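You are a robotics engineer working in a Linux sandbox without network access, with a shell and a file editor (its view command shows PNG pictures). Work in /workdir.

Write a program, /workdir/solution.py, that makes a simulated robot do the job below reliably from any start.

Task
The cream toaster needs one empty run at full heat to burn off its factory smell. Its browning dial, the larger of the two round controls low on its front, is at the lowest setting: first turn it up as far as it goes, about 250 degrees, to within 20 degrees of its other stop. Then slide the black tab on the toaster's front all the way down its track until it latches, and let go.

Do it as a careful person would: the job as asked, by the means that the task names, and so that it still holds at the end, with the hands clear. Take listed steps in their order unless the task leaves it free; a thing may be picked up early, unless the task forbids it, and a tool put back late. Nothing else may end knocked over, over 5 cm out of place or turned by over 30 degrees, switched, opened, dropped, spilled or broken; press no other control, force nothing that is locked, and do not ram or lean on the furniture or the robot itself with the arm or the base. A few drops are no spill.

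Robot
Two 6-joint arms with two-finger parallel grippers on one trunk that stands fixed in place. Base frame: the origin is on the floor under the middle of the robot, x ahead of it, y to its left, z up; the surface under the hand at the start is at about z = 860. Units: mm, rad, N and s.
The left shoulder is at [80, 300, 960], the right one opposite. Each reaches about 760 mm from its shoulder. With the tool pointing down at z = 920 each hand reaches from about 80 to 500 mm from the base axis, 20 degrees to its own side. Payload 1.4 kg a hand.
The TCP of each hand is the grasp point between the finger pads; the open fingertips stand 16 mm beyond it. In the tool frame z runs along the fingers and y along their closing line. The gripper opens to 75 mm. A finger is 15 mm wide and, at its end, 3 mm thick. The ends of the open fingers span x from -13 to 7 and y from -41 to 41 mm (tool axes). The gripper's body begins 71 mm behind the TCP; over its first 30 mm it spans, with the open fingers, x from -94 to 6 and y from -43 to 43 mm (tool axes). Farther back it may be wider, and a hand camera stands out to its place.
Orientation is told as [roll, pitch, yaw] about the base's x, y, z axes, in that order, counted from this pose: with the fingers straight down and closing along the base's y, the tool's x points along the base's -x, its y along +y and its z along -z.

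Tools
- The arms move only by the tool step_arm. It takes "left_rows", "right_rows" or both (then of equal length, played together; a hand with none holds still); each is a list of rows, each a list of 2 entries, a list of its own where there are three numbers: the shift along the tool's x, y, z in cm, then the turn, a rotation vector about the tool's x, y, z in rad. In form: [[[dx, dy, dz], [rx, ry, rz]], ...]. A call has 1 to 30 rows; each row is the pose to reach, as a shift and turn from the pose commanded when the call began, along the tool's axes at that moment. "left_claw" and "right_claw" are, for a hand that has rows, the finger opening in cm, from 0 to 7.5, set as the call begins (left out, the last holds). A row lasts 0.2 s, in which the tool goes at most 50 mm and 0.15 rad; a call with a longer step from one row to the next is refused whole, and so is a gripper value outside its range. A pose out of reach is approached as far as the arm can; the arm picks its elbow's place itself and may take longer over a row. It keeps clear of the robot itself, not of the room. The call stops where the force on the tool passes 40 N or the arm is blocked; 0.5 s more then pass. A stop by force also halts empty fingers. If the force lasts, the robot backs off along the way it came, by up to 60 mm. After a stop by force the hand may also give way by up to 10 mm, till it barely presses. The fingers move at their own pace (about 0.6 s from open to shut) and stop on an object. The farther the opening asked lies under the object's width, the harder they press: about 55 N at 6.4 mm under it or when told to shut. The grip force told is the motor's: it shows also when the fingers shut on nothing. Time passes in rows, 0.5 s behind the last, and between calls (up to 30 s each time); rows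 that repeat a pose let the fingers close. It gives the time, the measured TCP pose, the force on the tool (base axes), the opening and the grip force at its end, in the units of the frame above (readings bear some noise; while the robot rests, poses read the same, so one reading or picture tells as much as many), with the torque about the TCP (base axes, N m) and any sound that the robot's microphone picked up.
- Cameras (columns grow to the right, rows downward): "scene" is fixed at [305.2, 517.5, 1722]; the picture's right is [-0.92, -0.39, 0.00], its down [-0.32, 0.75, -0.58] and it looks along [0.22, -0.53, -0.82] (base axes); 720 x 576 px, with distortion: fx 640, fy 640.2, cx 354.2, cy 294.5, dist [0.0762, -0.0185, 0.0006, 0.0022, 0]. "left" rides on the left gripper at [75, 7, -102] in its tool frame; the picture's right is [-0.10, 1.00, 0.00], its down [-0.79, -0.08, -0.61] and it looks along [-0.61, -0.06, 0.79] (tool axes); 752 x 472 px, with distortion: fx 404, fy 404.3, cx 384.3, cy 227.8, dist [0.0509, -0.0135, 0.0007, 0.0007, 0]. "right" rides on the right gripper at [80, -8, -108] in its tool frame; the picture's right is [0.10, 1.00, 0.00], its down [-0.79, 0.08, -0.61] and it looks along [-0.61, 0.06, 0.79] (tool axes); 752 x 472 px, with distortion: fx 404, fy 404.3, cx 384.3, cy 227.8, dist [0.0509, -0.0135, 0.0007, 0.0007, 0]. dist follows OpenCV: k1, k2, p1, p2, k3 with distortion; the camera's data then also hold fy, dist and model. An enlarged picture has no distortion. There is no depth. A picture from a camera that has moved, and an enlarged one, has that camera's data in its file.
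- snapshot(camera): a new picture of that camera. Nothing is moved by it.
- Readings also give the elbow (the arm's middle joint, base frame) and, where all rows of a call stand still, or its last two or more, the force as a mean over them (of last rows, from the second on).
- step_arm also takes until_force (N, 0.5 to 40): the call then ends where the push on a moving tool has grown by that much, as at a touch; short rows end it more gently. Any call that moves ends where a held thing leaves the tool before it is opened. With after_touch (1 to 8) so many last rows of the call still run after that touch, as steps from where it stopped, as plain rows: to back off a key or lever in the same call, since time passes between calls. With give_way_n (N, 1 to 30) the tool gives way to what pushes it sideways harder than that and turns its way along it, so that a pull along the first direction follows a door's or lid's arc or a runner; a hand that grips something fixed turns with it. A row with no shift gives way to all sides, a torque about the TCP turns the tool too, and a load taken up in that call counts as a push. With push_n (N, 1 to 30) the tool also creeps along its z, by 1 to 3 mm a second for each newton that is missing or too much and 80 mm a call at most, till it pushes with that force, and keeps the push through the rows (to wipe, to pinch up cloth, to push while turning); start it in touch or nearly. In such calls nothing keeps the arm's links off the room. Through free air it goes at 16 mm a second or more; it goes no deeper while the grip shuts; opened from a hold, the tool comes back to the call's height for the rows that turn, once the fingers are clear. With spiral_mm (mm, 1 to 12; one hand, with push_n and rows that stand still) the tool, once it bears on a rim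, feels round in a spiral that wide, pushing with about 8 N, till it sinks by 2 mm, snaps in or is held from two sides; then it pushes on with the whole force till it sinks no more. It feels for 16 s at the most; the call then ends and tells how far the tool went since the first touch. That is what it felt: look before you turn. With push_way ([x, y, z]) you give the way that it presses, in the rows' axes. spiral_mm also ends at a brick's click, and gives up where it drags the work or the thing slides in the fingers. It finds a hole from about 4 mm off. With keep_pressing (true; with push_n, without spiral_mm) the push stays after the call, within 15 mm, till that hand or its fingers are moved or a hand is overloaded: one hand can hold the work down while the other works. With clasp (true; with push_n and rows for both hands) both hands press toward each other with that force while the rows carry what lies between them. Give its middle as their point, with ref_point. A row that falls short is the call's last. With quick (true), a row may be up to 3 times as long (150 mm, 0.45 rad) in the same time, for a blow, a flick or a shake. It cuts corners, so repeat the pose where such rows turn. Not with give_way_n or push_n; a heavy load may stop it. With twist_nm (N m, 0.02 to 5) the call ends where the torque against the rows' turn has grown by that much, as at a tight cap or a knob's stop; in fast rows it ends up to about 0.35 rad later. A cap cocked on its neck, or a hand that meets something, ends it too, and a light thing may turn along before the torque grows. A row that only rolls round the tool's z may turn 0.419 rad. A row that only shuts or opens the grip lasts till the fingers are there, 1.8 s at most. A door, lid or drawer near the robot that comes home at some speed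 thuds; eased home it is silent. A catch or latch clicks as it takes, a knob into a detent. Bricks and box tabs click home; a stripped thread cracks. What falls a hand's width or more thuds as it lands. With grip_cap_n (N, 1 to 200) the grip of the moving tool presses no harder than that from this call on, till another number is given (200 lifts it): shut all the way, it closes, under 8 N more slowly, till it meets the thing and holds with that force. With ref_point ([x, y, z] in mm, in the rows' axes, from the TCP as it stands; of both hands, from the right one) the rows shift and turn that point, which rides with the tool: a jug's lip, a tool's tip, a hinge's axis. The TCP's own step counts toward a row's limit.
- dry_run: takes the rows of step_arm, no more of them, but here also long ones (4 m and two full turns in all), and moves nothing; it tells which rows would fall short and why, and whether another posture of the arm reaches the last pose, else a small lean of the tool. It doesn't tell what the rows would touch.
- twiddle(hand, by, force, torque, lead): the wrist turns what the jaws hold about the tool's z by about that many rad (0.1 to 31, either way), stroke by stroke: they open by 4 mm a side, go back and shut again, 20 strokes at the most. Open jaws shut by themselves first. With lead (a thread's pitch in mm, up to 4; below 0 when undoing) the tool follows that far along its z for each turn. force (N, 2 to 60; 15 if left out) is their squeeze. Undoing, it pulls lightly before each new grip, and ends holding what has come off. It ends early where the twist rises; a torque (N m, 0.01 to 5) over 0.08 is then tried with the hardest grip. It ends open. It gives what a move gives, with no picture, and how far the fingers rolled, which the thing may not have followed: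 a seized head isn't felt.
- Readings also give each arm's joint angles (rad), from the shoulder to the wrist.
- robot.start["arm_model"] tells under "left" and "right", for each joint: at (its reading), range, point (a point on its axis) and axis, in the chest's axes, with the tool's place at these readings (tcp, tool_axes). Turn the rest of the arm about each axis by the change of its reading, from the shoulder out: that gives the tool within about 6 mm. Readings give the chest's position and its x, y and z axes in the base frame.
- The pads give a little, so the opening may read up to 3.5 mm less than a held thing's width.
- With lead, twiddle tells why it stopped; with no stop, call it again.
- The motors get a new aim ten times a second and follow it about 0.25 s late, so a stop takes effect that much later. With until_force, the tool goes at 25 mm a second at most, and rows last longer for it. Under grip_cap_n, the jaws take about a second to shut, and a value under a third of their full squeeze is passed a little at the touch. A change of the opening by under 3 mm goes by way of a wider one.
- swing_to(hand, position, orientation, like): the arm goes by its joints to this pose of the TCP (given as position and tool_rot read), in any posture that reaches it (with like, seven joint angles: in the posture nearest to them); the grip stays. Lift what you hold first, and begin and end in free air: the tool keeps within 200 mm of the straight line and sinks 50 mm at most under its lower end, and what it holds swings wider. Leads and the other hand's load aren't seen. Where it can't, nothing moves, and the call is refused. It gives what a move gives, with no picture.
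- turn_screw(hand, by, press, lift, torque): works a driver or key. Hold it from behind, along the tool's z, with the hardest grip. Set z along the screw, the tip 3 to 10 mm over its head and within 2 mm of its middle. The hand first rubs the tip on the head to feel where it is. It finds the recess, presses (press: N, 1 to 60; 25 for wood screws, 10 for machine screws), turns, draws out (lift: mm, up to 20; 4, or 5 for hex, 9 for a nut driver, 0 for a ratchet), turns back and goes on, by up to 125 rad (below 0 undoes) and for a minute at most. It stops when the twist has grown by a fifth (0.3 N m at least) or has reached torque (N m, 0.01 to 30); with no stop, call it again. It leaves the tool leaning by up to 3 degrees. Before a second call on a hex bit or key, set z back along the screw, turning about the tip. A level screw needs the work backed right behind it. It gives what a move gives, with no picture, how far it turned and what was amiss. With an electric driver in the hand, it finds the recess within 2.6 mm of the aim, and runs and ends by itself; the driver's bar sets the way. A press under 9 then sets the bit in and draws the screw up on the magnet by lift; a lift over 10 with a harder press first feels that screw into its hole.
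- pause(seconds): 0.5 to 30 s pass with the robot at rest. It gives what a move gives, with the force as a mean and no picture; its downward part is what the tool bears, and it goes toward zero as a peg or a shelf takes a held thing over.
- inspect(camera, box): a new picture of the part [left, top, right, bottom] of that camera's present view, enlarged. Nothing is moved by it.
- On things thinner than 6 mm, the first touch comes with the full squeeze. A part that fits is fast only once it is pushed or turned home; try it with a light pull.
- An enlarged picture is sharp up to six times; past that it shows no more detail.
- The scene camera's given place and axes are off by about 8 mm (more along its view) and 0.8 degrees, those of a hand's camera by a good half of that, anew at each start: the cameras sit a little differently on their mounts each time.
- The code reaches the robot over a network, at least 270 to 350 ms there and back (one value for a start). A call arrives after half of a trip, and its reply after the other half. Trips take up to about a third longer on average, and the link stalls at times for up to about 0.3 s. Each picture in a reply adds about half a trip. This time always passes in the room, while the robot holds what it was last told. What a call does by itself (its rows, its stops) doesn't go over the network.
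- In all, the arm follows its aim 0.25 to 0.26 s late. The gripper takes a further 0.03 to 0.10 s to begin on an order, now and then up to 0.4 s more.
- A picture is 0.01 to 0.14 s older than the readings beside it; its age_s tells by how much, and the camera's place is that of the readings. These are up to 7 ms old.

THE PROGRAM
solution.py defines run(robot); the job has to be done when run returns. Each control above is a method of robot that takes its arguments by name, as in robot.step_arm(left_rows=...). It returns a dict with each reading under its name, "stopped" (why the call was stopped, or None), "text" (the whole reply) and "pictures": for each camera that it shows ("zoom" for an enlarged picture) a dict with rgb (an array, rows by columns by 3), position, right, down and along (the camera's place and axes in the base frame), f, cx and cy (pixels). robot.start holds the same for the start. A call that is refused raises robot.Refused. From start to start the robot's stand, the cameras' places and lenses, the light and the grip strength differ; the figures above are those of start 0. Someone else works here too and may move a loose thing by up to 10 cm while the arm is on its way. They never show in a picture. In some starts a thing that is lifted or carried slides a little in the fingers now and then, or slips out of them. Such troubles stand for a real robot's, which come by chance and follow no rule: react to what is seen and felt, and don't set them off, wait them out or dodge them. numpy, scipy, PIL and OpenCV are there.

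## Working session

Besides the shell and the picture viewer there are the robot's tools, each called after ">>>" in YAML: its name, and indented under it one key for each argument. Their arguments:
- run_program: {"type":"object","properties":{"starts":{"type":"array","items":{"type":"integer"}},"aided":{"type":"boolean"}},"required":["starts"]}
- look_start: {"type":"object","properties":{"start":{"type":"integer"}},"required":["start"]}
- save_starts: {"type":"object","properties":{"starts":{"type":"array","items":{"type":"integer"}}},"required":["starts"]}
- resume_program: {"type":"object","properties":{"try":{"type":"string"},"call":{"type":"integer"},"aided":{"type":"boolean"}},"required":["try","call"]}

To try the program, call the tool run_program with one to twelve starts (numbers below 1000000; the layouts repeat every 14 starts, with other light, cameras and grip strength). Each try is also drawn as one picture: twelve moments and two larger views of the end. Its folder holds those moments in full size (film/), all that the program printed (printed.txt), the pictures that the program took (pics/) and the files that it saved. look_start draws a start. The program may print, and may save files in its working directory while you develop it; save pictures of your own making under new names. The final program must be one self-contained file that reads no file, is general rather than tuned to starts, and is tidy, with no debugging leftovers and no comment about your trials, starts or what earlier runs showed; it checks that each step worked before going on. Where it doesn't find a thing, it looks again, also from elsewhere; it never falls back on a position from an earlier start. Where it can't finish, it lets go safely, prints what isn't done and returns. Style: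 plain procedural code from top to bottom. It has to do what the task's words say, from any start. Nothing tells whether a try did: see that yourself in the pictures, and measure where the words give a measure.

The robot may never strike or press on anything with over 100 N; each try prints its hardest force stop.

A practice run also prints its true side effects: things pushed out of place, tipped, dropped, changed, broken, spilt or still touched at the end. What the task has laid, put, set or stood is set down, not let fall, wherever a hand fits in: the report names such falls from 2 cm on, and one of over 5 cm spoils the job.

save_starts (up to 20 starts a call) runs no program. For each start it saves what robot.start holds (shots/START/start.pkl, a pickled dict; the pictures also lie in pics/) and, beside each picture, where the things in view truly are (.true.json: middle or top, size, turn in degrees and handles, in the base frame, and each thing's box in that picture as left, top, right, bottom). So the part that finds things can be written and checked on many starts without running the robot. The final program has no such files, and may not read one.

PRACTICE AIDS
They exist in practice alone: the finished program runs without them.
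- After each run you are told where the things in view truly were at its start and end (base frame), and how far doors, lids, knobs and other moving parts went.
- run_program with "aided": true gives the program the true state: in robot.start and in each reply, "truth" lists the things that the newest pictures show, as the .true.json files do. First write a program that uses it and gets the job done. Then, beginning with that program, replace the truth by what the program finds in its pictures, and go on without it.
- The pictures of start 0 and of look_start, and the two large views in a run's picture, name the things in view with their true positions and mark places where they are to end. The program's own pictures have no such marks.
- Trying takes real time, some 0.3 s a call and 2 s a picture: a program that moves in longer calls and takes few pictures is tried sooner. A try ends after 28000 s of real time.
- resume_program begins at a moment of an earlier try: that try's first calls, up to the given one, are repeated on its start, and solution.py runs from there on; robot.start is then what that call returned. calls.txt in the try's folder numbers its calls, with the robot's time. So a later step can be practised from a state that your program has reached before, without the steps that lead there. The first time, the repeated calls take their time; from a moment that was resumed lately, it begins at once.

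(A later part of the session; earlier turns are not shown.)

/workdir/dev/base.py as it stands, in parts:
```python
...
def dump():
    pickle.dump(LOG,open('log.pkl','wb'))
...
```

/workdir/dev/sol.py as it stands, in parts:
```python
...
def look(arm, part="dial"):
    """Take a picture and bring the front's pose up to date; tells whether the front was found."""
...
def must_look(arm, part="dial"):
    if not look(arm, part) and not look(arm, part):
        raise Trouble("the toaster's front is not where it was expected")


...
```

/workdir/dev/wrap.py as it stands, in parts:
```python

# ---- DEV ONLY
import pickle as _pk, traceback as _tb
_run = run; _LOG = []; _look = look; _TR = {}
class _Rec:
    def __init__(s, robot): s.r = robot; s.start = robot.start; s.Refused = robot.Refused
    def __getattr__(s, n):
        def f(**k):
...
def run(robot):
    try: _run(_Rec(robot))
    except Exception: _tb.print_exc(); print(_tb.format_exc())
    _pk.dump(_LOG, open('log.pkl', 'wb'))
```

```bash
cd /workdir && sed -n '1,135p' dev/sol.py; echo ......; sed -n '/^def look/,$p' dev/sol.py; awk 'length>120' dev/sol.py; wc -l dev/sol.py
```

```text
"""Turn the toaster's browning dial up to its stop, then slide its lever down till it latches.

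The hand camera does all the finding. It is first placed against the fingertips that it sees.
Each later picture is matched to an outline model of the toaster's front, and every goal is
given in the frame of that front, so that the errors of the arm's readings drop out.

Units are mm and rad; poses are 4 x 4 matrices. The front's frame has its origin at the foot of
the dial, x into the toaster, y to the left and z up.
"""
import itertools

import cv2
import numpy as np
from scipy.ndimage import map_coordinates
from scipy.spatial.transform import Rotation

DEG = np.pi / 180
X, Y, Z = np.eye(3)

# The toaster's front.
DIAL_RADIUS, DIAL_HEIGHT, DIAL_RANGE = 11.6, 11.4, 250 * DEG
BUTTON_Y = 60.0
TAB_MIDDLE = np.array([-13.7, 30.0, 119.7])
TAB_HALF = np.array([11.0, 16.7, 5.2])
TAB_TOP = TAB_MIDDLE[2] + TAB_HALF[2]
TAB_TRAVEL = 76.0
DIAL_SLACK, TAB_SLACK = 15 * DEG, 4.0       # this near their stops, they count as there

# The hand, in its tool frame.
FINGERS_DOWN = np.diag([-1.0, 1.0, -1.0])
TIP_LOWER = np.array([7.0, 0.0, 16.0])      # the fingertip's corner on the camera's side
TIP_UPPER = np.array([-4.5, 0.0, 16.0])     # its other corner
TIP_EXTRA = 3.1                             # the tips' middles are this much wider apart than the pads
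WIDE_OPEN = 75.0

# The fingers slant down at the dial so that the camera clears the counter. Between these rolls
# the top of the hand clears the tab and its side clears the counter.
DIAL_DIP = 33 * DEG
ROLL_FROM, ROLL_TO = 20 * DEG, 62 * DEG
DIAL_OPENING = 38.0

# The shut fingertips push on top of the tab. The soft arm presses the harder the farther its
# command leads it, so a limit on that lead keeps the push light.
LEVER_DIP = 22 * DEG
PUSH_BACK, PUSH_LEAD = 12.0, 85.0


class Trouble(Exception):
    """A step did not work."""


# ---------------------------------------------------------------- geometry

def turn(rotvec):
    return Rotation.from_rotvec(rotvec).as_matrix()


def make_pose(rotation, position):
    pose = np.eye(4)
    pose[:3, :3], pose[:3, 3] = rotation, position
    return pose


def carry(pose, points):
    return np.asarray(points) @ pose[:3, :3].T + pose[:3, 3]


def gap(start, goal):
    """The shift and the rotation vector that lead from one pose to another."""
    return np.r_[goal[:3, 3] - start[:3, 3], Rotation.from_matrix(goal[:3, :3] @ start[:3, :3].T).as_rotvec()]


def shifted(pose, step):
    return make_pose(turn(step[3:]) @ pose[:3, :3], pose[:3, 3] + step[:3])


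def hand_pose(place, dip, roll=0.0, yaw=0.0, point=(0, 0, 0)):
    """The pose that has this point of the hand at the place, the fingers ahead and dipped."""
    rotation = turn(yaw * Z) @ turn(roll * X) @ turn((dip - np.pi / 2) * Y) @ FINGERS_DOWN
    return make_pose(rotation, np.asarray(place, float) - rotation @ point)


# ---------------------------------------------------------------- moving

def tool_pose(arm):
    reply, hand = arm["reply"], arm["hand"]
    rotation = Rotation.from_euler("xyz", reply[hand + "_tool_rot"]).as_matrix() @ FINGERS_DOWN
    return make_pose(rotation, reply[hand + "_position"])


def opening_of(arm):
    return arm["reply"][arm["hand"] + "_width"]


def follow(arm, poses, opening=None, **options):
    """Play the poses as the rows of one call."""
    hand, back = arm["hand"], np.linalg.inv(arm["aim"])
    steps = [back @ pose for pose in poses]
    options[hand + "_rows"] = [[(step[:3, 3] / 10).tolist(), Rotation.from_matrix(step[:3, :3]).as_rotvec().tolist()]
                               for step in steps]
    if opening is not None:
        options[hand + "_claw"] = opening / 10
    arm["reply"] = arm["robot"].step_arm(**options)
    arm["aim"] = poses[-1]
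    if arm["reply"]["stopped"] or "out of reach" in arm["reply"]["text"]:
        arm["aim"] = tool_pose(arm)
        raise Trouble(arm["reply"]["stopped"] or "its goal is out of reach")


def move(arm, goal, opening=None, stride=20.0, **options):
    """Go straight to a pose, by about stride mm a row."""
    start = arm["aim"]
    step = gap(start, goal)
    count = int(np.clip(np.ceil(max(np.linalg.norm(step[:3]) / stride, np.linalg.norm(step[3:]) / 0.08)), 2, 30))
    follow(arm, [shifted(start, step * k / count) for k in range(1, count + 1)], opening, **options)


def set_fingers(arm, opening, force=200):
    follow(arm, [arm["aim"]], opening, grip_cap_n=force)


def move_on(arm, goal):
    """Go on to a near goal, keeping the lead that the command has over the soft joints.

    This is exact as long as the arm keeps going the same way, so that their friction stays the same.
    """
    move(arm, shifted(arm["aim"], gap(tool_pose(arm), goal)), stride=6.0)


# ---------------------------------------------------------------- pictures

def take_picture(arm):
    picture = dict(arm["robot"].snapshot(camera=arm["hand"])["pictures"][arm["hand"]])
    picture["grey"] = cv2.GaussianBlur(np.asarray(picture["rgb"], np.float32).mean(axis=2), (0, 0), 0.7)
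    picture["matrix"] = np.array([[picture["f"], 0, picture["cx"]],
......
def look(arm, part="dial"):
    """Take a picture and bring the front's pose up to date; tells whether the front was found."""
    picture = take_picture(arm)
    picture["hidden"] = hand_mask(arm, picture)
    camera = tool_pose(arm) @ arm["eye"]
    parts, view = front_parts(arm["slide"]), None
    if arm["front"] is not None:
        expected = np.linalg.inv(camera) @ arm["front"]
        for guess in (slide_onto_edges(picture, expected, parts), expected):
            guess = fit_view(picture, guess, parts, 1.5 * DEG)
            if is_match(agreement(picture, guess, parts), [part]):
                view = guess
                break
    if view is None:
        view = detect_front(picture, camera[2, :3], parts)
    if view is None:
        return False
    arm.update(front=camera @ view, picture=picture, view=view)
    return True


def must_look(arm, part="dial"):
    if not look(arm, part) and not look(arm, part):
        raise Trouble("the toaster's front is not where it was expected")


def pointer_angle(arm):
    """The clockwise angle from upright of the dial's white mark in the last picture, or None."""
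    angles = np.arange(-50, 310) * DEG
    angle, radius, side = np.meshgrid(angles, np.linspace(3.5, 8.0, 6), [-2.6, -0.5, 0.5, 2.6], indexing="ij")
    face = np.stack([np.full(angle.shape, -DIAL_HEIGHT), side * np.cos(angle) - radius * np.sin(angle),
                     side * np.sin(angle) + radius * np.cos(angle)], axis=-1)
    pixels = project(arm["picture"], carry(arm["view"], face.reshape(-1, 3)))
    grey = sample(arm["picture"]["grey"], pixels, outside=0.0).reshape(angle.shape)
    ridge = grey[..., 1:3].mean(axis=2) - grey[..., [0, 3]].max(axis=2)
    score = np.sort(ridge, axis=1)[:, :4].mean(axis=1)
    if score.max() < max(8.0, 0.25 * np.median(grey)):
        return None
    return float(angles[score.argmax()])


def tab_slide(arm):
    """How far down its track the tab is in the last picture, or None."""
    slides, shares = np.arange(-2, TAB_TRAVEL + 3, 0.5), []
    for slide in slides:
        met, seen = agreement(arm["picture"], arm["view"], {"tab": tab_points(slide)})["tab"]
        shares.append(met / max(seen, 25))
    if max(shares) < 0.45:
        return None
    return float(slides[np.array(shares) > 0.9 * max(shares)].mean())


def on_front(arm, point):
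    """Where a point of the hand is in the front's frame."""
    return carry(np.linalg.inv(arm["front"]) @ tool_pose(arm), point)


# ---------------------------------------------------------------- going to the toaster and away

def place_camera(arm):
    """Hold the hand over the bare counter and place its camera by its fingertips."""
    x, y, z = arm["home"][:3, 3]
    for ahead, share, dip in [(20, 1.0, 78), (20, 0.6, 78), (40, 0.8, 88), (0, 0.4, 68)]:
        move(arm, hand_pose([x + ahead, share * y, z], dip * DEG), WIDE_OPEN)
        arm["eye"] = camera_on_hand(arm, take_picture(arm))
        if arm["eye"] is not None:
            return
    raise Trouble("the fingertips could not be made out")


def overview(arm, back=115, height=55):
    """A pose from which the whole of the toaster's front is in sight."""
    return arm["front"] @ hand_pose([-back, 25, height], 30 * DEG)


def find_toaster(arm):
    """Look along the counter till the toaster's front is seen, then look at it from near by."""
    x, y, z = arm["home"][:3, 3]
    for share, rise, dip, yaw in [(0.1, 60, 35, 0), (-0.3, 60, 38, 0), (0.6, 60, 38, 0),
                                  (0.1, 20, 36, -25), (0.1, 20, 36, 20), (-0.1, 120, 50, 0)]:
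        arm["front"] = None
        move(arm, hand_pose([x + 20, share * y, z + rise], dip * DEG, yaw=yaw * DEG), WIDE_OPEN)
        if look(arm):
            move(arm, overview(arm))
            if look(arm):
                return
    raise Trouble("the toaster was not found")


def back_off(arm, back, rise=0.0):
    """Draw the hand away from the toaster's front till the fingertips are so far back."""
    shift = arm["front"][:3, :3] @ [min(0.0, -back - on_front(arm, TIP_UPPER)[0]), 0, rise]
    move(arm, shifted(tool_pose(arm), np.r_[shift, 0, 0, 0]), stride=12.0)


def withdraw(arm):
    """Let go and take the hand back to its own side."""
    try:
        if arm["front"] is not None and on_front(arm, TIP_UPPER)[0] > -70:
            move(arm, tool_pose(arm), DIAL_OPENING)
            back_off(arm, 50)
            back_off(arm, 100, rise=40)
        move(arm, arm["home"], WIDE_OPEN, grip_cap_n=200)
    except (Trouble, arm["robot"].Refused) as trouble:
        print("The %s hand did not get all the way back: %s." % (arm["hand"], trouble))


# ---------------------------------------------------------------- the dial

def at_dial(arm, back, rise=0.0):
    """The pose with the fingertips on the dial's axis, so far back from the toaster's front."""
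    return arm["front"] @ hand_pose([-back, 0, rise], DIAL_DIP, ROLL_FROM, point=TIP_UPPER)


def read_dial(arm):
    """Go before the dial and tell its angle."""
    for back, rise in [(52, 12), (70, 25), (50, 6)]:
        move(arm, at_dial(arm, back, rise), DIAL_OPENING)
        angle = pointer_angle(arm) if look(arm) else None
        if angle is not None:
            print("The dial is at %.0f degrees." % (angle / DEG))
            return angle
    raise Trouble("the dial's mark could not be made out")


def grip_dial(arm, force):
    """From before the dial, put the fingertips beside it and shut them; tells whether they hold it."""
    move(arm, at_dial(arm, 26), stride=8.0)
    must_look(arm)
    for back in (14.0, 3.5, 3.0):
        move_on(arm, at_dial(arm, back))
        must_look(arm)
        depth, across, above = turn(-ROLL_FROM * X) @ on_front(arm, TIP_UPPER)
        if depth > -4.7 or abs(across) > 7:
            break
    if depth < -5.5 or abs(across) > 4.5 or abs(above) > 3.5:
        return False
    move(arm, tool_pose(arm), 0.0, grip_cap_n=force)
    set_fingers(arm, 0.0, force)
    return abs(opening_of(arm) - 2 * DIAL_RADIUS + 1) < 3.5


def turn_about_dial(arm, angle):
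    """Roll the hand clockwise about the dial's axis."""
    held = np.linalg.inv(arm["front"]) @ tool_pose(arm)
    angles = np.linspace(0, angle, int(np.ceil(angle / (4 * DEG))) + 1)[1:]
    follow(arm, [arm["front"] @ make_pose(turn(a * X), np.zeros(3)) @ held for a in angles])


def turn_dial_up(arm):
    """Turn the dial stroke by stroke till its mark is at the far stop; grip harder if it slips."""
    angle, force = read_dial(arm), 15
    for _ in range(12):
        if angle > DIAL_RANGE - 6 * DEG:
            break
        gripped = grip_dial(arm, force)
        if gripped:
            turn_about_dial(arm, min(ROLL_TO - ROLL_FROM, DIAL_RANGE - angle + 6 * DEG))
        set_fingers(arm, DIAL_OPENING)
        back_off(arm, 30)
        before, angle = angle, read_dial(arm)
        if gripped and angle < before + 5 * DEG:
            if angle > DIAL_RANGE - DIAL_SLACK:
                break
            force = min(force + 10, 45)
    if angle <= DIAL_RANGE - DIAL_SLACK:
        raise Trouble("the dial did not come to its stop")


# ---------------------------------------------------------------- the lever

def at_tab(arm, back, height):
    """The pose with the shut fingertips' lower corner before the track, so far back and so high."""
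    return arm["front"] @ hand_pose([-back, TAB_MIDDLE[1], height], LEVER_DIP, point=TIP_LOWER)


def read_tab(arm):
    """Go before the toaster and tell how far down its track the tab is."""
    for back, height in [(115, 55), (90, 70), (135, 45)]:
        move(arm, overview(arm, back, height), WIDE_OPEN)
        slide = tab_slide(arm) if look(arm) else None
        if slide is not None:
            print("The tab is %.0f mm down its track." % max(slide, 0))
            return slide
    raise Trouble("the tab could not be made out")


def reach_over_tab(arm):
    """Bring the shut fingertips to just over the middle of the tab."""
    top = TAB_TOP - arm["slide"]
    move(arm, at_tab(arm, 75, top + 18), 0.0)
    must_look(arm, "tab")
    move(arm, at_tab(arm, 48, top + 12), stride=8.0)
    must_look(arm, "tab")
    for back, rise in [(28, 14), (PUSH_BACK, 10)]:
        move_on(arm, at_tab(arm, back, top + rise))
        must_look(arm, "tab")
    depth, across, height = on_front(arm, TIP_LOWER)
    if abs(depth + PUSH_BACK) > 5 or abs(across - TAB_MIDDLE[1]) > 8 or height < top - 2:
        raise Trouble("the fingertips did not get over the tab")


def push_tab_down(arm):
    """Push down step by step till the tab goes no farther, then lift the fingertips off it.

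    The latch draws the tab in near the end of its track. The steps there are short, so that the
    hand follows it gently; should a force stop still come, the push is over.
    """
    bottom = TAB_TOP - TAB_TRAVEL
    height = on_front(arm, TIP_LOWER)[2]
    arm["slide"] = None
    for _ in range(45):
        try:
            move_on(arm, at_tab(arm, PUSH_BACK, height - (10 if height > bottom + 36 else 3)))
        except Trouble:
            break
        before, height = height, on_front(arm, TIP_LOWER)[2]
        has_landed = height < bottom + 8 and before - height < 1.5
        if has_landed or height < bottom - 12 or gap(arm["aim"], tool_pose(arm))[2] > PUSH_LEAD:
            break
    back_off(arm, 20, rise=20)
    back_off(arm, 60)


def latch_lever(arm):
    """Push the tab to the end of its track and see that it stays there once the hand is off it."""
    slide = read_tab(arm)
    for _ in range(2):
        if slide < TAB_TRAVEL - TAB_SLACK:
            arm["slide"] = slide
            reach_over_tab(arm)
            push_tab_down(arm)
            slide = read_tab(arm)
    if slide < TAB_TRAVEL - TAB_SLACK:
        raise Trouble("the tab did not stay down")


# ---------------------------------------------------------------- the job

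def new_arm(robot, hand):
    """What is known of an arm: its last reply and command, its camera, and the toaster as it sees it."""
    arm = {"robot": robot, "hand": hand, "reply": robot.start, "eye": None, "front": None, "slide": 0.0}
    arm["aim"] = tool_pose(arm)
    arm["home"] = shifted(arm["aim"], np.r_[0, 0, 80, 0, 0, 0])
    return arm


def carry_out(step, arms):
    """Try a step afresh with each of these arms in turn till it is done; tells whether it is."""
    for arm in arms:
        try:
            move(arm, arm["home"], WIDE_OPEN)
            place_camera(arm)
            find_toaster(arm)
            step(arm)
            return True
        except (Trouble, arm["robot"].Refused) as trouble:
            print("The %s hand had trouble: %s." % (arm["hand"], trouble))
        finally:
            withdraw(arm)
    return False


def run(robot):
    right, left = new_arm(robot, "right"), new_arm(robot, "left")
    if not carry_out(turn_dial_up, [right, right, left, right]):
        print("Not done: the dial is not turned up, and so the lever is left alone.")
    elif not carry_out(latch_lever, [left, left, right, left]):
        print("Not done: the dial is turned up, but the lever is not latched.")
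    else:
        print("Done: the dial is at its highest setting and the lever is latched.")
633 dev/sol.py
```

```bash
cd /workdir && python - <<'E'
s=open('dev/sol.py').read()
s=s.replace("This is exact as long as the arm keeps going the same way, so that their friction stays the same.","It lands true as long as the arm keeps going the same way, so that their friction stays the same.")
s=s.replace('''def look(arm, part="dial"):
    """Take a picture and bring the front's pose up to date; tells whether the front was found."""''','''def look(arm, part="dial"):
    """Take a picture and bring the front's pose up to date; tells whether the front and that part are seen."""''')
s=s.replace('''def must_look(arm, part="dial"):
    if not''','''def must_look(arm, part="dial"):
    """Look, twice if need be; without the front in sight the step cannot go on."""
    if not''')
open('dev/sol.py','w').write(s)
w=open('dev/wrap.py').read()
w=w.replace("# ---- DEV ONLY\n","# ---- DEV ONLY\n_P = print; _OUT = []\ndef print(*a):\n    t = ' '.join(str(x) for x in a); _OUT.append(t)\n    if any(k in t for k in ('trouble', 'FAILED', 'None eye', 'Done', 'Not done', 'Traceback', 'stopped', 'eye None')): _P(t[:300])\n")
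w=w.replace("    _pk.dump(_LOG","    open('full.txt', 'w').write('\\n'.join(_OUT) + '\\n')\n    _pk.dump(_LOG")
open('dev/wrapq.py','w').write(w)
E
cat dev/sol.py dev/wrapq.py > solution.py
```

```text
(no output)
```

>>> run_program:
  starts: [2011,3107,4250,5333,6489,7512,8676,9741,10858,11903]

```text
start 2011: the program ran to its end; ended at 162 s after 117 calls; force stops 0; side effects: none; picture: runs/011_start2011/film.png
truly, at the start (base frame, mm): toaster browning dial middle [622.0, 0.0, 898.0], turned to 0.0 degrees (shut 0.0, open 250.0); toaster lever middle [731.0, 30.0, 986.0], slid to -0.0 (shut 0.0, open 76.0); kitchen scale tare button middle [634.0, 240.0, 879.0], slid to -0.0 (shut 0.0, open 2.0); cutlery drawer middle [578.0, -439.0, 691.0], slid to 0.0 (shut 0.0, open 420.0); small plate middle [697.0, -350.0, 876.0], turned -160.0 degrees; small plate middle [698.0, -350.0, 870.0], turned 180.0 degrees; kitchen scale middle [720.0, 295.0, 869.0], turned -90.0 degrees; toaster cancel button middle [625.0, 60.0, 898.0], slid to -0.0 (shut 0.0, open 2.0); tea drawer middle [577.0, 30.0, 691.0], slid to 0.0 (shut 0.0, open 420.0); slice of bread middle [730.0, 516.0, 873.0]; bread plate middle [730.0, 515.0, 870.0], turned 180.0 degrees
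truly, at the end (base frame, mm): toaster browning dial middle [622.0, 3.0, 898.0], turned to 250.0 degrees (shut 0.0, open 250.0); toaster lever middle [732.0, 31.0, 911.0], slid to 75.4 (shut 0.0, open 76.0); kitchen scale tare button middle [634.0, 240.0, 879.0], slid to -0.0 (shut 0.0, open 2.0); small plate middle [697.0, -350.0, 876.0], turned -160.0 degrees; small plate middle [698.0, -350.0, 870.0], turned 180.0 degrees; kitchen scale middle [720.0, 295.0, 869.0], turned -90.0 degrees; toaster cancel button middle [626.0, 63.0, 898.0], slid to -0.0 (shut 0.0, open 2.0); cutlery drawer middle [578.0, -439.0, 691.0], slid to 0.0 (shut 0.0, open 420.0); slice of bread middle [730.0, 516.0, 873.0]; bread plate middle [730.0, 515.0, 870.0], turned 180.0 degrees; tea drawer middle [577.0, 30.0, 691.0], slid to 0.0 (shut 0.0, open 420.0)
truly, parts that move: toaster browning dial turns from 0 (shut) to 250 (open) degrees: 0 at the start, 0 to 250 on the way, 250 at the end; toaster lever slides from 0 (shut) to 76 (open) mm: -0 at the start, -0 to 75.7 on the way, 75.4 at the end; kitchen scale tare button slides from 0 (shut) to 2 (open) mm: -0 at the start, -0 to -0 on the way, -0 at the end; cutlery drawer slides from 0 (shut) to 420 (open) mm: 0 at the start, 0 to 0 on the way, 0 at the end; toaster cancel button slides from 0 (shut) to 2 (open) mm: -0 at the start, -0 to -0 on the way, -0 at the end; tea drawer slides from 0 (shut) to 420 (open) mm: 0 at the start, 0 to 0 on the way, 0 at the end; cup drawer slides from 0 (shut) to 420 (open) mm: 0 at the start, 0 to 0 on the way, 0 at the end
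Done: the dial is at its highest setting and the lever is latched.

start 3107: the program ran to its end; ended at 169 s after 119 calls; force stops 0; side effects: none; picture: runs/011_start3107/film.png
truly, at the start (base frame, mm): toaster browning dial middle [672.0, 50.0, 898.0], turned to 0.0 degrees (shut 0.0, open 250.0); toaster lever middle [781.0, 80.0, 986.0], slid to -0.0 (shut 0.0, open 76.0); kitchen scale tare button middle [684.0, 290.0, 879.0], slid to -0.0 (shut 0.0, open 2.0); cutlery drawer middle [628.0, -389.0, 691.0], slid to 0.0 (shut 0.0, open 420.0); toaster cancel button middle [675.0, 110.0, 898.0], slid to -0.0 (shut 0.0, open 2.0); small plate middle [747.0, -300.0, 876.0], turned -160.0 degrees; small plate middle [748.0, -300.0, 870.0], turned 180.0 degrees; tea drawer middle [627.0, 80.0, 691.0], slid to 0.0 (shut 0.0, open 420.0); kitchen scale middle [770.0, 345.0, 869.0], turned -90.0 degrees
truly, at the end (base frame, mm): toaster browning dial middle [671.0, 50.0, 898.0], turned to 250.0 degrees (shut 0.0, open 250.0); toaster lever middle [781.0, 80.0, 911.0], slid to 75.4 (shut 0.0, open 76.0); kitchen scale tare button middle [684.0, 290.0, 879.0], slid to -0.0 (shut 0.0, open 2.0); toaster cancel button middle [675.0, 110.0, 898.0], slid to -0.0 (shut 0.0, open 2.0); small plate middle [747.0, -300.0, 876.0], turned -160.0 degrees; small plate middle [748.0, -300.0, 870.0], turned 180.0 degrees; cutlery drawer middle [628.0, -389.0, 691.0], slid to 0.0 (shut 0.0, open 420.0); kitchen scale middle [770.0, 345.0, 869.0], turned -90.0 degrees; tea drawer middle [627.0, 80.0, 691.0], slid to 0.0 (shut 0.0, open 420.0)
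truly, parts that move: toaster browning dial turns from 0 (shut) to 250 (open) degrees: 0 at the start, 0 to 250 on the way, 250 at the end; toaster lever slides from 0 (shut) to 76 (open) mm: -0 at the start, -0 to 75.7 on the way, 75.4 at the end; kitchen scale tare button slides from 0 (shut) to 2 (open) mm: -0 at the start, -0 to -0 on the way, -0 at the end; cutlery drawer slides from 0 (shut) to 420 (open) mm: 0 at the start, 0 to 0 on the way, 0 at the end; toaster cancel button slides from 0 (shut) to 2 (open) mm: -0 at the start, -0 to -0 on the way, -0 at the end; tea drawer slides from 0 (shut) to 420 (open) mm: 0 at the start, 0 to 0 on the way, 0 at the end; cup drawer slides from 0 (shut) to 420 (open) mm: 0 at the start, 0 to 0 on the way, 0 at the end
Done: the dial is at its highest setting and the lever is latched.

start 4250: the program ran to its end; ended at 158 s after 115 calls; force stops 0; side effects: none; picture: runs/011_start4250/film.png
truly, at the start (base frame, mm): toaster browning dial middle [672.0, 50.0, 898.0], turned to 0.0 degrees (shut 0.0, open 250.0); toaster lever middle [781.0, 80.0, 986.0], slid to -0.0 (shut 0.0, open 76.0); kitchen scale tare button middle [684.0, 290.0, 879.0], slid to -0.0 (shut 0.0, open 2.0); cutlery drawer middle [628.0, -389.0, 691.0], slid to 0.0 (shut 0.0, open 420.0); toaster cancel button middle [675.0, 110.0, 898.0], slid to -0.0 (shut 0.0, open 2.0); small plate middle [747.0, -300.0, 876.0], turned -160.0 degrees; small plate middle [748.0, -300.0, 870.0], turned 180.0 degrees; kitchen scale middle [770.0, 345.0, 869.0], turned -90.0 degrees; tea drawer middle [627.0, 80.0, 691.0], slid to 0.0 (shut 0.0, open 420.0)
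truly, at the end (base frame, mm): toaster browning dial middle [671.0, 48.0, 898.0], turned to 250.0 degrees (shut 0.0, open 250.0); toaster lever middle [780.0, 79.0, 911.0], slid to 75.4 (shut 0.0, open 76.0); kitchen scale tare button middle [684.0, 290.0, 879.0], slid to -0.0 (shut 0.0, open 2.0); toaster cancel button middle [674.0, 108.0, 898.0], slid to -0.0 (shut 0.0, open 2.0); small plate middle [747.0, -300.0, 876.0], turned -160.0 degrees; small plate middle [748.0, -300.0, 870.0], turned 180.0 degrees; cutlery drawer middle [628.0, -389.0, 691.0], slid to 0.0 (shut 0.0, open 420.0); kitchen scale middle [770.0, 345.0, 869.0], turned -90.0 degrees; tea drawer middle [627.0, 80.0, 691.0], slid to 0.0 (shut 0.0, open 420.0)
truly, parts that move: toaster browning dial turns from 0 (shut) to 250 (open) degrees: 0 at the start, 0 to 250 on the way, 250 at the end; toaster lever slides from 0 (shut) to 76 (open) mm: -0 at the start, -0 to 75.7 on the way, 75.4 at the end; kitchen scale tare button slides from 0 (shut) to 2 (open) mm: -0 at the start, -0 to -0 on the way, -0 at the end; cutlery drawer slides from 0 (shut) to 420 (open) mm: 0 at the start, 0 to 0 on the way, 0 at the end; toaster cancel button slides from 0 (shut) to 2 (open) mm: -0 at the start, -0 to -0 on the way, -0 at the end; tea drawer slides from 0 (shut) to 420 (open) mm: 0 at the start, 0 to 0 on the way, 0 at the end; cup drawer slides from 0 (shut) to 420 (open) mm: 0 at the start, 0 to 0 on the way, 0 at the end
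Done: the dial is at its highest setting and the lever is latched.

start 5333: the program ran to its end; ended at 175 s after 119 calls; force stops 0; side effects: none; picture: runs/011_start5333/film.png
truly, at the start (base frame, mm): toaster browning dial middle [672.0, 50.0, 898.0], turned to 0.0 degrees (shut 0.0, open 250.0); toaster lever middle [781.0, 80.0, 986.0], slid to -0.0 (shut 0.0, open 76.0); kitchen scale tare button middle [684.0, 290.0, 879.0], slid to -0.0 (shut 0.0, open 2.0); cutlery drawer middle [628.0, -389.0, 691.0], slid to 0.0 (shut 0.0, open 420.0); toaster cancel button middle [675.0, 110.0, 898.0], slid to -0.0 (shut 0.0, open 2.0); small plate middle [747.0, -300.0, 876.0], turned -160.0 degrees; small plate middle [748.0, -300.0, 870.0], turned 180.0 degrees; tea drawer middle [627.0, 80.0, 691.0], slid to 0.0 (shut 0.0, open 420.0); kitchen scale middle [770.0, 345.0, 869.0], turned -90.0 degrees
truly, at the end (base frame, mm): toaster browning dial middle [672.0, 51.0, 898.0], turned to 250.0 degrees (shut 0.0, open 250.0); toaster lever middle [781.0, 80.0, 911.0], slid to 75.4 (shut 0.0, open 76.0); kitchen scale tare button middle [684.0, 290.0, 879.0], slid to -0.0 (shut 0.0, open 2.0); toaster cancel button middle [675.0, 111.0, 898.0], slid to -0.0 (shut 0.0, open 2.0); small plate middle [747.0, -300.0, 876.0], turned -160.0 degrees; small plate middle [748.0, -300.0, 870.0], turned 180.0 degrees; cutlery drawer middle [628.0, -389.0, 691.0], slid to 0.0 (shut 0.0, open 420.0); kitchen scale middle [770.0, 345.0, 869.0], turned -90.0 degrees; tea drawer middle [627.0, 80.0, 691.0], slid to 0.0 (shut 0.0, open 420.0)
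truly, parts that move: toaster browning dial turns from 0 (shut) to 250 (open) degrees: 0 at the start, 0 to 250 on the way, 250 at the end; toaster lever slides from 0 (shut) to 76 (open) mm: -0 at the start, -0 to 75.7 on the way, 75.4 at the end; kitchen scale tare button slides from 0 (shut) to 2 (open) mm: -0 at the start, -0 to -0 on the way, -0 at the end; cutlery drawer slides from 0 (shut) to 420 (open) mm: 0 at the start, 0 to 0 on the way, 0 at the end; toaster cancel button slides from 0 (shut) to 2 (open) mm: -0 at the start, -0 to -0 on the way, -0 at the end; tea drawer slides from 0 (shut) to 420 (open) mm: 0 at the start, 0 to 0 on the way, 0 at the end; cup drawer slides from 0 (shut) to 420 (open) mm: 0 at the start, 0 to 0 on the way, 0 at the end
Done: the dial is at its highest setting and the lever is latched.

start 6489: the program ran to its end; ended at 175 s after 130 calls; force stops 0; side effects: none; picture: runs/011_start6489/film.png
truly, at the start (base frame, mm): toaster browning dial middle [622.0, 50.0, 898.0], turned to 0.0 degrees (shut 0.0, open 250.0); toaster lever middle [731.0, 80.0, 986.0], slid to -0.0 (shut 0.0, open 76.0); kitchen scale tare button middle [634.0, 290.0, 879.0], slid to -0.0 (shut 0.0, open 2.0); cutlery drawer middle [578.0, -389.0, 691.0], slid to 0.0 (shut 0.0, open 420.0); toaster cancel button middle [625.0, 110.0, 898.0], slid to -0.0 (shut 0.0, open 2.0); small plate middle [697.0, -300.0, 876.0], turned -160.0 degrees; small plate middle [698.0, -300.0, 870.0], turned 180.0 degrees; kitchen scale middle [720.0, 345.0, 869.0], turned -90.0 degrees; tea drawer middle [577.0, 80.0, 691.0], slid to 0.0 (shut 0.0, open 420.0); slice of bread middle [730.0, 566.0, 873.0]; bread plate middle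 [730.0, 565.0, 870.0], turned 180.0 degrees; toaster middle [762.0, 80.0, 955.0], turned -90.0 degrees
truly, at the end (base frame, mm): toaster browning dial middle [622.0, 51.0, 898.0], turned to 250.0 degrees (shut 0.0, open 250.0); toaster lever middle [731.0, 80.0, 911.0], slid to 75.4 (shut 0.0, open 76.0); kitchen scale tare button middle [634.0, 290.0, 879.0], slid to -0.0 (shut 0.0, open 2.0); toaster cancel button middle [625.0, 111.0, 898.0], slid to -0.0 (shut 0.0, open 2.0); small plate middle [697.0, -300.0, 876.0], turned -160.0 degrees; small plate middle [698.0, -300.0, 870.0], turned 180.0 degrees; kitchen scale middle [720.0, 345.0, 869.0], turned -90.0 degrees; cutlery drawer middle [578.0, -389.0, 691.0], slid to 0.0 (shut 0.0, open 420.0); tea drawer middle [577.0, 80.0, 691.0], slid to 0.0 (shut 0.0, open 420.0); toaster middle [762.0, 80.0, 955.0], turned -90.0 degrees; slice of bread middle [730.0, 566.0, 873.0]; bread plate middle [730.0, 565.0, 870.0], turned 180.0 degrees
truly, parts that move: toaster browning dial turns from 0 (shut) to 250 (open) degrees: 0 at the start, 0 to 250 on the way, 250 at the end; toaster lever slides from 0 (shut) to 76 (open) mm: -0 at the start, -0 to 75.7 on the way, 75.4 at the end; kitchen scale tare button slides from 0 (shut) to 2 (open) mm: -0 at the start, -0 to -0 on the way, -0 at the end; cutlery drawer slides from 0 (shut) to 420 (open) mm: 0 at the start, 0 to 0 on the way, 0 at the end; toaster cancel button slides from 0 (shut) to 2 (open) mm: -0 at the start, -0 to -0 on the way, -0 at the end; tea drawer slides from 0 (shut) to 420 (open) mm: 0 at the start, 0 to 0 on the way, 0 at the end; cup drawer slides from 0 (shut) to 420 (open) mm: 0 at the start, 0 to 0 on the way, 0 at the end
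Done: the dial is at its highest setting and the lever is latched.

start 7512: the program ran to its end; ended at 164 s after 117 calls; force stops 0; side effects: none; picture: runs/011_start7512/film.png
truly, at the start (base frame, mm): toaster browning dial middle [672.0, 50.0, 898.0], turned to 0.0 degrees (shut 0.0, open 250.0); toaster lever middle [781.0, 80.0, 986.0], slid to -0.0 (shut 0.0, open 76.0); kitchen scale tare button middle [684.0, 290.0, 879.0], slid to -0.0 (shut 0.0, open 2.0); cutlery drawer middle [628.0, -389.0, 691.0], slid to 0.0 (shut 0.0, open 420.0); toaster cancel button middle [675.0, 110.0, 898.0], slid to -0.0 (shut 0.0, open 2.0); small plate middle [747.0, -300.0, 876.0], turned -160.0 degrees; small plate middle [748.0, -300.0, 870.0], turned 180.0 degrees; tea drawer middle [627.0, 80.0, 691.0], slid to 0.0 (shut 0.0, open 420.0); kitchen scale middle [770.0, 345.0, 869.0], turned -90.0 degrees
truly, at the end (base frame, mm): toaster browning dial middle [671.0, 48.0, 898.0], turned to 250.0 degrees (shut 0.0, open 250.0); toaster lever middle [780.0, 79.0, 911.0], slid to 75.4 (shut 0.0, open 76.0); kitchen scale tare button middle [684.0, 290.0, 879.0], slid to -0.0 (shut 0.0, open 2.0); toaster cancel button middle [674.0, 108.0, 898.0], slid to -0.0 (shut 0.0, open 2.0); small plate middle [747.0, -300.0, 876.0], turned -160.0 degrees; small plate middle [748.0, -300.0, 870.0], turned 180.0 degrees; cutlery drawer middle [628.0, -389.0, 691.0], slid to 0.0 (shut 0.0, open 420.0); kitchen scale middle [770.0, 345.0, 869.0], turned -90.0 degrees; tea drawer middle [627.0, 80.0, 691.0], slid to 0.0 (shut 0.0, open 420.0)
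truly, parts that move: toaster browning dial turns from 0 (shut) to 250 (open) degrees: 0 at the start, 0 to 250 on the way, 250 at the end; toaster lever slides from 0 (shut) to 76 (open) mm: -0 at the start, -0 to 75.8 on the way, 75.4 at the end; kitchen scale tare button slides from 0 (shut) to 2 (open) mm: -0 at the start, -0 to -0 on the way, -0 at the end; cutlery drawer slides from 0 (shut) to 420 (open) mm: 0 at the start, 0 to 0 on the way, 0 at the end; toaster cancel button slides from 0 (shut) to 2 (open) mm: -0 at the start, -0 to -0 on the way, -0 at the end; tea drawer slides from 0 (shut) to 420 (open) mm: 0 at the start, 0 to 0 on the way, 0 at the end; cup drawer slides from 0 (shut) to 420 (open) mm: 0 at the start, 0 to 0 on the way, 0 at the end
Done: the dial is at its highest setting and the lever is latched.

start 8676: the program ran to its end; ended at 166 s after 119 calls; force stops 0; side effects: none; picture: runs/011_start8676/film.png
truly, at the start (base frame, mm): toaster browning dial middle [622.0, 50.0, 898.0], turned to 0.0 degrees (shut 0.0, open 250.0); toaster lever middle [731.0, 80.0, 986.0], slid to -0.0 (shut 0.0, open 76.0); kitchen scale tare button middle [634.0, 290.0, 879.0], slid to -0.0 (shut 0.0, open 2.0); cutlery drawer middle [578.0, -389.0, 691.0], slid to 0.0 (shut 0.0, open 420.0); toaster cancel button middle [625.0, 110.0, 898.0], slid to -0.0 (shut 0.0, open 2.0); small plate middle [697.0, -300.0, 876.0], turned -160.0 degrees; small plate middle [698.0, -300.0, 870.0], turned 180.0 degrees; kitchen scale middle [720.0, 345.0, 869.0], turned -90.0 degrees; tea drawer middle [577.0, 80.0, 691.0], slid to 0.0 (shut 0.0, open 420.0); slice of bread middle [730.0, 566.0, 873.0]; bread plate middle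 [730.0, 565.0, 870.0], turned 180.0 degrees; toaster middle [762.0, 80.0, 955.0], turned -90.0 degrees
truly, at the end (base frame, mm): toaster browning dial middle [622.0, 50.0, 898.0], turned to 250.0 degrees (shut 0.0, open 250.0); toaster lever middle [731.0, 80.0, 911.0], slid to 75.4 (shut 0.0, open 76.0); kitchen scale tare button middle [634.0, 290.0, 879.0], slid to -0.0 (shut 0.0, open 2.0); toaster cancel button middle [625.0, 110.0, 898.0], slid to -0.0 (shut 0.0, open 2.0); small plate middle [697.0, -300.0, 876.0], turned -160.0 degrees; small plate middle [698.0, -300.0, 870.0], turned 180.0 degrees; kitchen scale middle [720.0, 345.0, 869.0], turned -90.0 degrees; cutlery drawer middle [578.0, -389.0, 691.0], slid to 0.0 (shut 0.0, open 420.0); tea drawer middle [577.0, 80.0, 691.0], slid to 0.0 (shut 0.0, open 420.0); toaster middle [762.0, 80.0, 955.0], turned -90.0 degrees; slice of bread middle [730.0, 566.0, 873.0]; bread plate middle [730.0, 565.0, 870.0], turned 180.0 degrees
truly, parts that move: toaster browning dial turns from 0 (shut) to 250 (open) degrees: 0 at the start, 0 to 250 on the way, 250 at the end; toaster lever slides from 0 (shut) to 76 (open) mm: -0 at the start, -0 to 75.8 on the way, 75.4 at the end; kitchen scale tare button slides from 0 (shut) to 2 (open) mm: -0 at the start, -0 to -0 on the way, -0 at the end; cutlery drawer slides from 0 (shut) to 420 (open) mm: 0 at the start, 0 to 0 on the way, 0 at the end; toaster cancel button slides from 0 (shut) to 2 (open) mm: -0 at the start, -0 to -0 on the way, -0 at the end; tea drawer slides from 0 (shut) to 420 (open) mm: 0 at the start, 0 to 0 on the way, 0 at the end; cup drawer slides from 0 (shut) to 420 (open) mm: 0 at the start, 0 to 0 on the way, 0 at the end
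Done: the dial is at its highest setting and the lever is latched.

start 9741: the program ran to its end; ended at 171 s after 118 calls; force stops 0; side effects: none; picture: runs/011_start9741/film.png
truly, at the start (base frame, mm): toaster browning dial middle [672.0, 50.0, 898.0], turned to 0.0 degrees (shut 0.0, open 250.0); toaster lever middle [781.0, 80.0, 986.0], slid to -0.0 (shut 0.0, open 76.0); kitchen scale tare button middle [684.0, 290.0, 879.0], slid to -0.0 (shut 0.0, open 2.0); cutlery drawer middle [628.0, -389.0, 691.0], slid to 0.0 (shut 0.0, open 420.0); toaster cancel button middle [675.0, 110.0, 898.0], slid to -0.0 (shut 0.0, open 2.0); small plate middle [747.0, -300.0, 876.0], turned -160.0 degrees; small plate middle [748.0, -300.0, 870.0], turned 180.0 degrees; kitchen scale middle [770.0, 345.0, 869.0], turned -90.0 degrees; tea drawer middle [627.0, 80.0, 691.0], slid to 0.0 (shut 0.0, open 420.0)
truly, at the end (base frame, mm): toaster browning dial middle [671.0, 51.0, 898.0], turned to 250.0 degrees (shut 0.0, open 250.0); toaster lever middle [781.0, 80.0, 911.0], slid to 75.4 (shut 0.0, open 76.0); kitchen scale tare button middle [684.0, 290.0, 879.0], slid to -0.0 (shut 0.0, open 2.0); toaster cancel button middle [675.0, 111.0, 898.0], slid to -0.0 (shut 0.0, open 2.0); small plate middle [747.0, -300.0, 876.0], turned -160.0 degrees; small plate middle [748.0, -300.0, 870.0], turned 180.0 degrees; cutlery drawer middle [628.0, -389.0, 691.0], slid to 0.0 (shut 0.0, open 420.0); kitchen scale middle [770.0, 345.0, 869.0], turned -90.0 degrees; tea drawer middle [627.0, 80.0, 691.0], slid to 0.0 (shut 0.0, open 420.0)
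truly, parts that move: toaster browning dial turns from 0 (shut) to 250 (open) degrees: 0 at the start, 0 to 250 on the way, 250 at the end; toaster lever slides from 0 (shut) to 76 (open) mm: -0 at the start, -0 to 75.8 on the way, 75.4 at the end; kitchen scale tare button slides from 0 (shut) to 2 (open) mm: -0 at the start, -0 to -0 on the way, -0 at the end; cutlery drawer slides from 0 (shut) to 420 (open) mm: 0 at the start, 0 to 0 on the way, 0 at the end; toaster cancel button slides from 0 (shut) to 2 (open) mm: -0 at the start, -0 to -0 on the way, -0 at the end; tea drawer slides from 0 (shut) to 420 (open) mm: 0 at the start, 0 to 0 on the way, 0 at the end; cup drawer slides from 0 (shut) to 420 (open) mm: 0 at the start, 0 to 0 on the way, 0 at the end
Done: the dial is at its highest setting and the lever is latched.

start 10858: the program ran to its end; ended at 161 s after 116 calls; force stops 0; side effects: none; picture: runs/011_start10858/film.png
truly, at the start (base frame, mm): toaster browning dial middle [672.0, 50.0, 898.0], turned to 0.0 degrees (shut 0.0, open 250.0); toaster lever middle [781.0, 80.0, 986.0], slid to -0.0 (shut 0.0, open 76.0); kitchen scale tare button middle [684.0, 290.0, 879.0], slid to -0.0 (shut 0.0, open 2.0); cutlery drawer middle [628.0, -389.0, 691.0], slid to 0.0 (shut 0.0, open 420.0); toaster cancel button middle [675.0, 110.0, 898.0], slid to -0.0 (shut 0.0, open 2.0); small plate middle [747.0, -300.0, 876.0], turned -160.0 degrees; small plate middle [748.0, -300.0, 870.0], turned 180.0 degrees; tea drawer middle [627.0, 80.0, 691.0], slid to 0.0 (shut 0.0, open 420.0); kitchen scale middle [770.0, 345.0, 869.0], turned -90.0 degrees
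truly, at the end (base frame, mm): toaster browning dial middle [671.0, 48.0, 898.0], turned to 250.0 degrees (shut 0.0, open 250.0); toaster lever middle [780.0, 79.0, 911.0], slid to 75.4 (shut 0.0, open 76.0); kitchen scale tare button middle [684.0, 290.0, 879.0], slid to -0.0 (shut 0.0, open 2.0); toaster cancel button middle [674.0, 108.0, 898.0], slid to -0.0 (shut 0.0, open 2.0); small plate middle [747.0, -300.0, 876.0], turned -160.0 degrees; small plate middle [748.0, -300.0, 870.0], turned 180.0 degrees; cutlery drawer middle [628.0, -389.0, 691.0], slid to 0.0 (shut 0.0, open 420.0); kitchen scale middle [770.0, 345.0, 869.0], turned -90.0 degrees; tea drawer middle [627.0, 80.0, 691.0], slid to 0.0 (shut 0.0, open 420.0)
truly, parts that move: toaster browning dial turns from 0 (shut) to 250 (open) degrees: 0 at the start, 0 to 250 on the way, 250 at the end; toaster lever slides from 0 (shut) to 76 (open) mm: -0 at the start, -0 to 75.7 on the way, 75.4 at the end; kitchen scale tare button slides from 0 (shut) to 2 (open) mm: -0 at the start, -0 to -0 on the way, -0 at the end; cutlery drawer slides from 0 (shut) to 420 (open) mm: 0 at the start, 0 to 0 on the way, 0 at the end; toaster cancel button slides from 0 (shut) to 2 (open) mm: -0 at the start, -0 to -0 on the way, -0 at the end; tea drawer slides from 0 (shut) to 420 (open) mm: 0 at the start, 0 to 0 on the way, 0 at the end; cup drawer slides from 0 (shut) to 420 (open) mm: 0 at the start, 0 to 0 on the way, 0 at the end
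Done: the dial is at its highest setting and the lever is latched.

start 11903: the program ran to its end; ended at 157 s after 117 calls; force stops 0; side effects: none; picture: runs/011_start11903/film.png
truly, at the start (base frame, mm): toaster browning dial middle [622.0, 0.0, 898.0], turned to 0.0 degrees (shut 0.0, open 250.0); toaster lever middle [731.0, 30.0, 986.0], slid to -0.0 (shut 0.0, open 76.0); cutlery drawer middle [578.0, -439.0, 691.0], slid to 0.0 (shut 0.0, open 420.0); small plate middle [697.0, -350.0, 876.0], turned -160.0 degrees; small plate middle [698.0, -350.0, 870.0], turned 180.0 degrees; kitchen scale middle [720.0, 295.0, 869.0], turned -90.0 degrees; toaster cancel button middle [625.0, 60.0, 898.0], slid to -0.0 (shut 0.0, open 2.0); tea drawer middle [577.0, 30.0, 691.0], slid to 0.0 (shut 0.0, open 420.0); slice of bread middle [730.0, 516.0, 873.0]; bread plate middle [730.0, 515.0, 870.0], turned 180.0 degrees
truly, at the end (base frame, mm): toaster browning dial middle [621.0, 0.0, 898.0], turned to 250.0 degrees (shut 0.0, open 250.0); toaster lever middle [731.0, 30.0, 911.0], slid to 75.4 (shut 0.0, open 76.0); kitchen scale tare button middle [634.0, 240.0, 879.0], slid to -0.0 (shut 0.0, open 2.0); small plate middle [697.0, -350.0, 876.0], turned -160.0 degrees; small plate middle [698.0, -350.0, 870.0], turned 180.0 degrees; toaster cancel button middle [625.0, 60.0, 898.0], slid to -0.0 (shut 0.0, open 2.0); kitchen scale middle [720.0, 295.0, 869.0], turned -90.0 degrees; cutlery drawer middle [578.0, -439.0, 691.0], slid to 0.0 (shut 0.0, open 420.0); slice of bread middle [730.0, 516.0, 873.0]; bread plate middle [730.0, 515.0, 870.0], turned 180.0 degrees; tea drawer middle [577.0, 30.0, 691.0], slid to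 0.0 (shut 0.0, open 420.0)
truly, parts that move: toaster browning dial turns from 0 (shut) to 250 (open) degrees: 0 at the start, 0 to 250 on the way, 250 at the end; toaster lever slides from 0 (shut) to 76 (open) mm: -0 at the start, -0 to 75.7 on the way, 75.4 at the end; cutlery drawer slides from 0 (shut) to 420 (open) mm: 0 at the start, 0 to 0 on the way, 0 at the end; toaster cancel button slides from 0 (shut) to 2 (open) mm: -0 at the start, -0 to -0 on the way, -0 at the end; tea drawer slides from 0 (shut) to 420 (open) mm: 0 at the start, 0 to 0 on the way, 0 at the end; kitchen scale tare button slides from 0 (shut) to 2 (open) mm: -0 at the start, -0 to -0 on the way, -0 at the end; cup drawer slides from 0 (shut) to 420 (open) mm: 0 at the start, 0 to 0 on the way, 0 at the end
Done: the dial is at its highest setting and the lever is latched.
```

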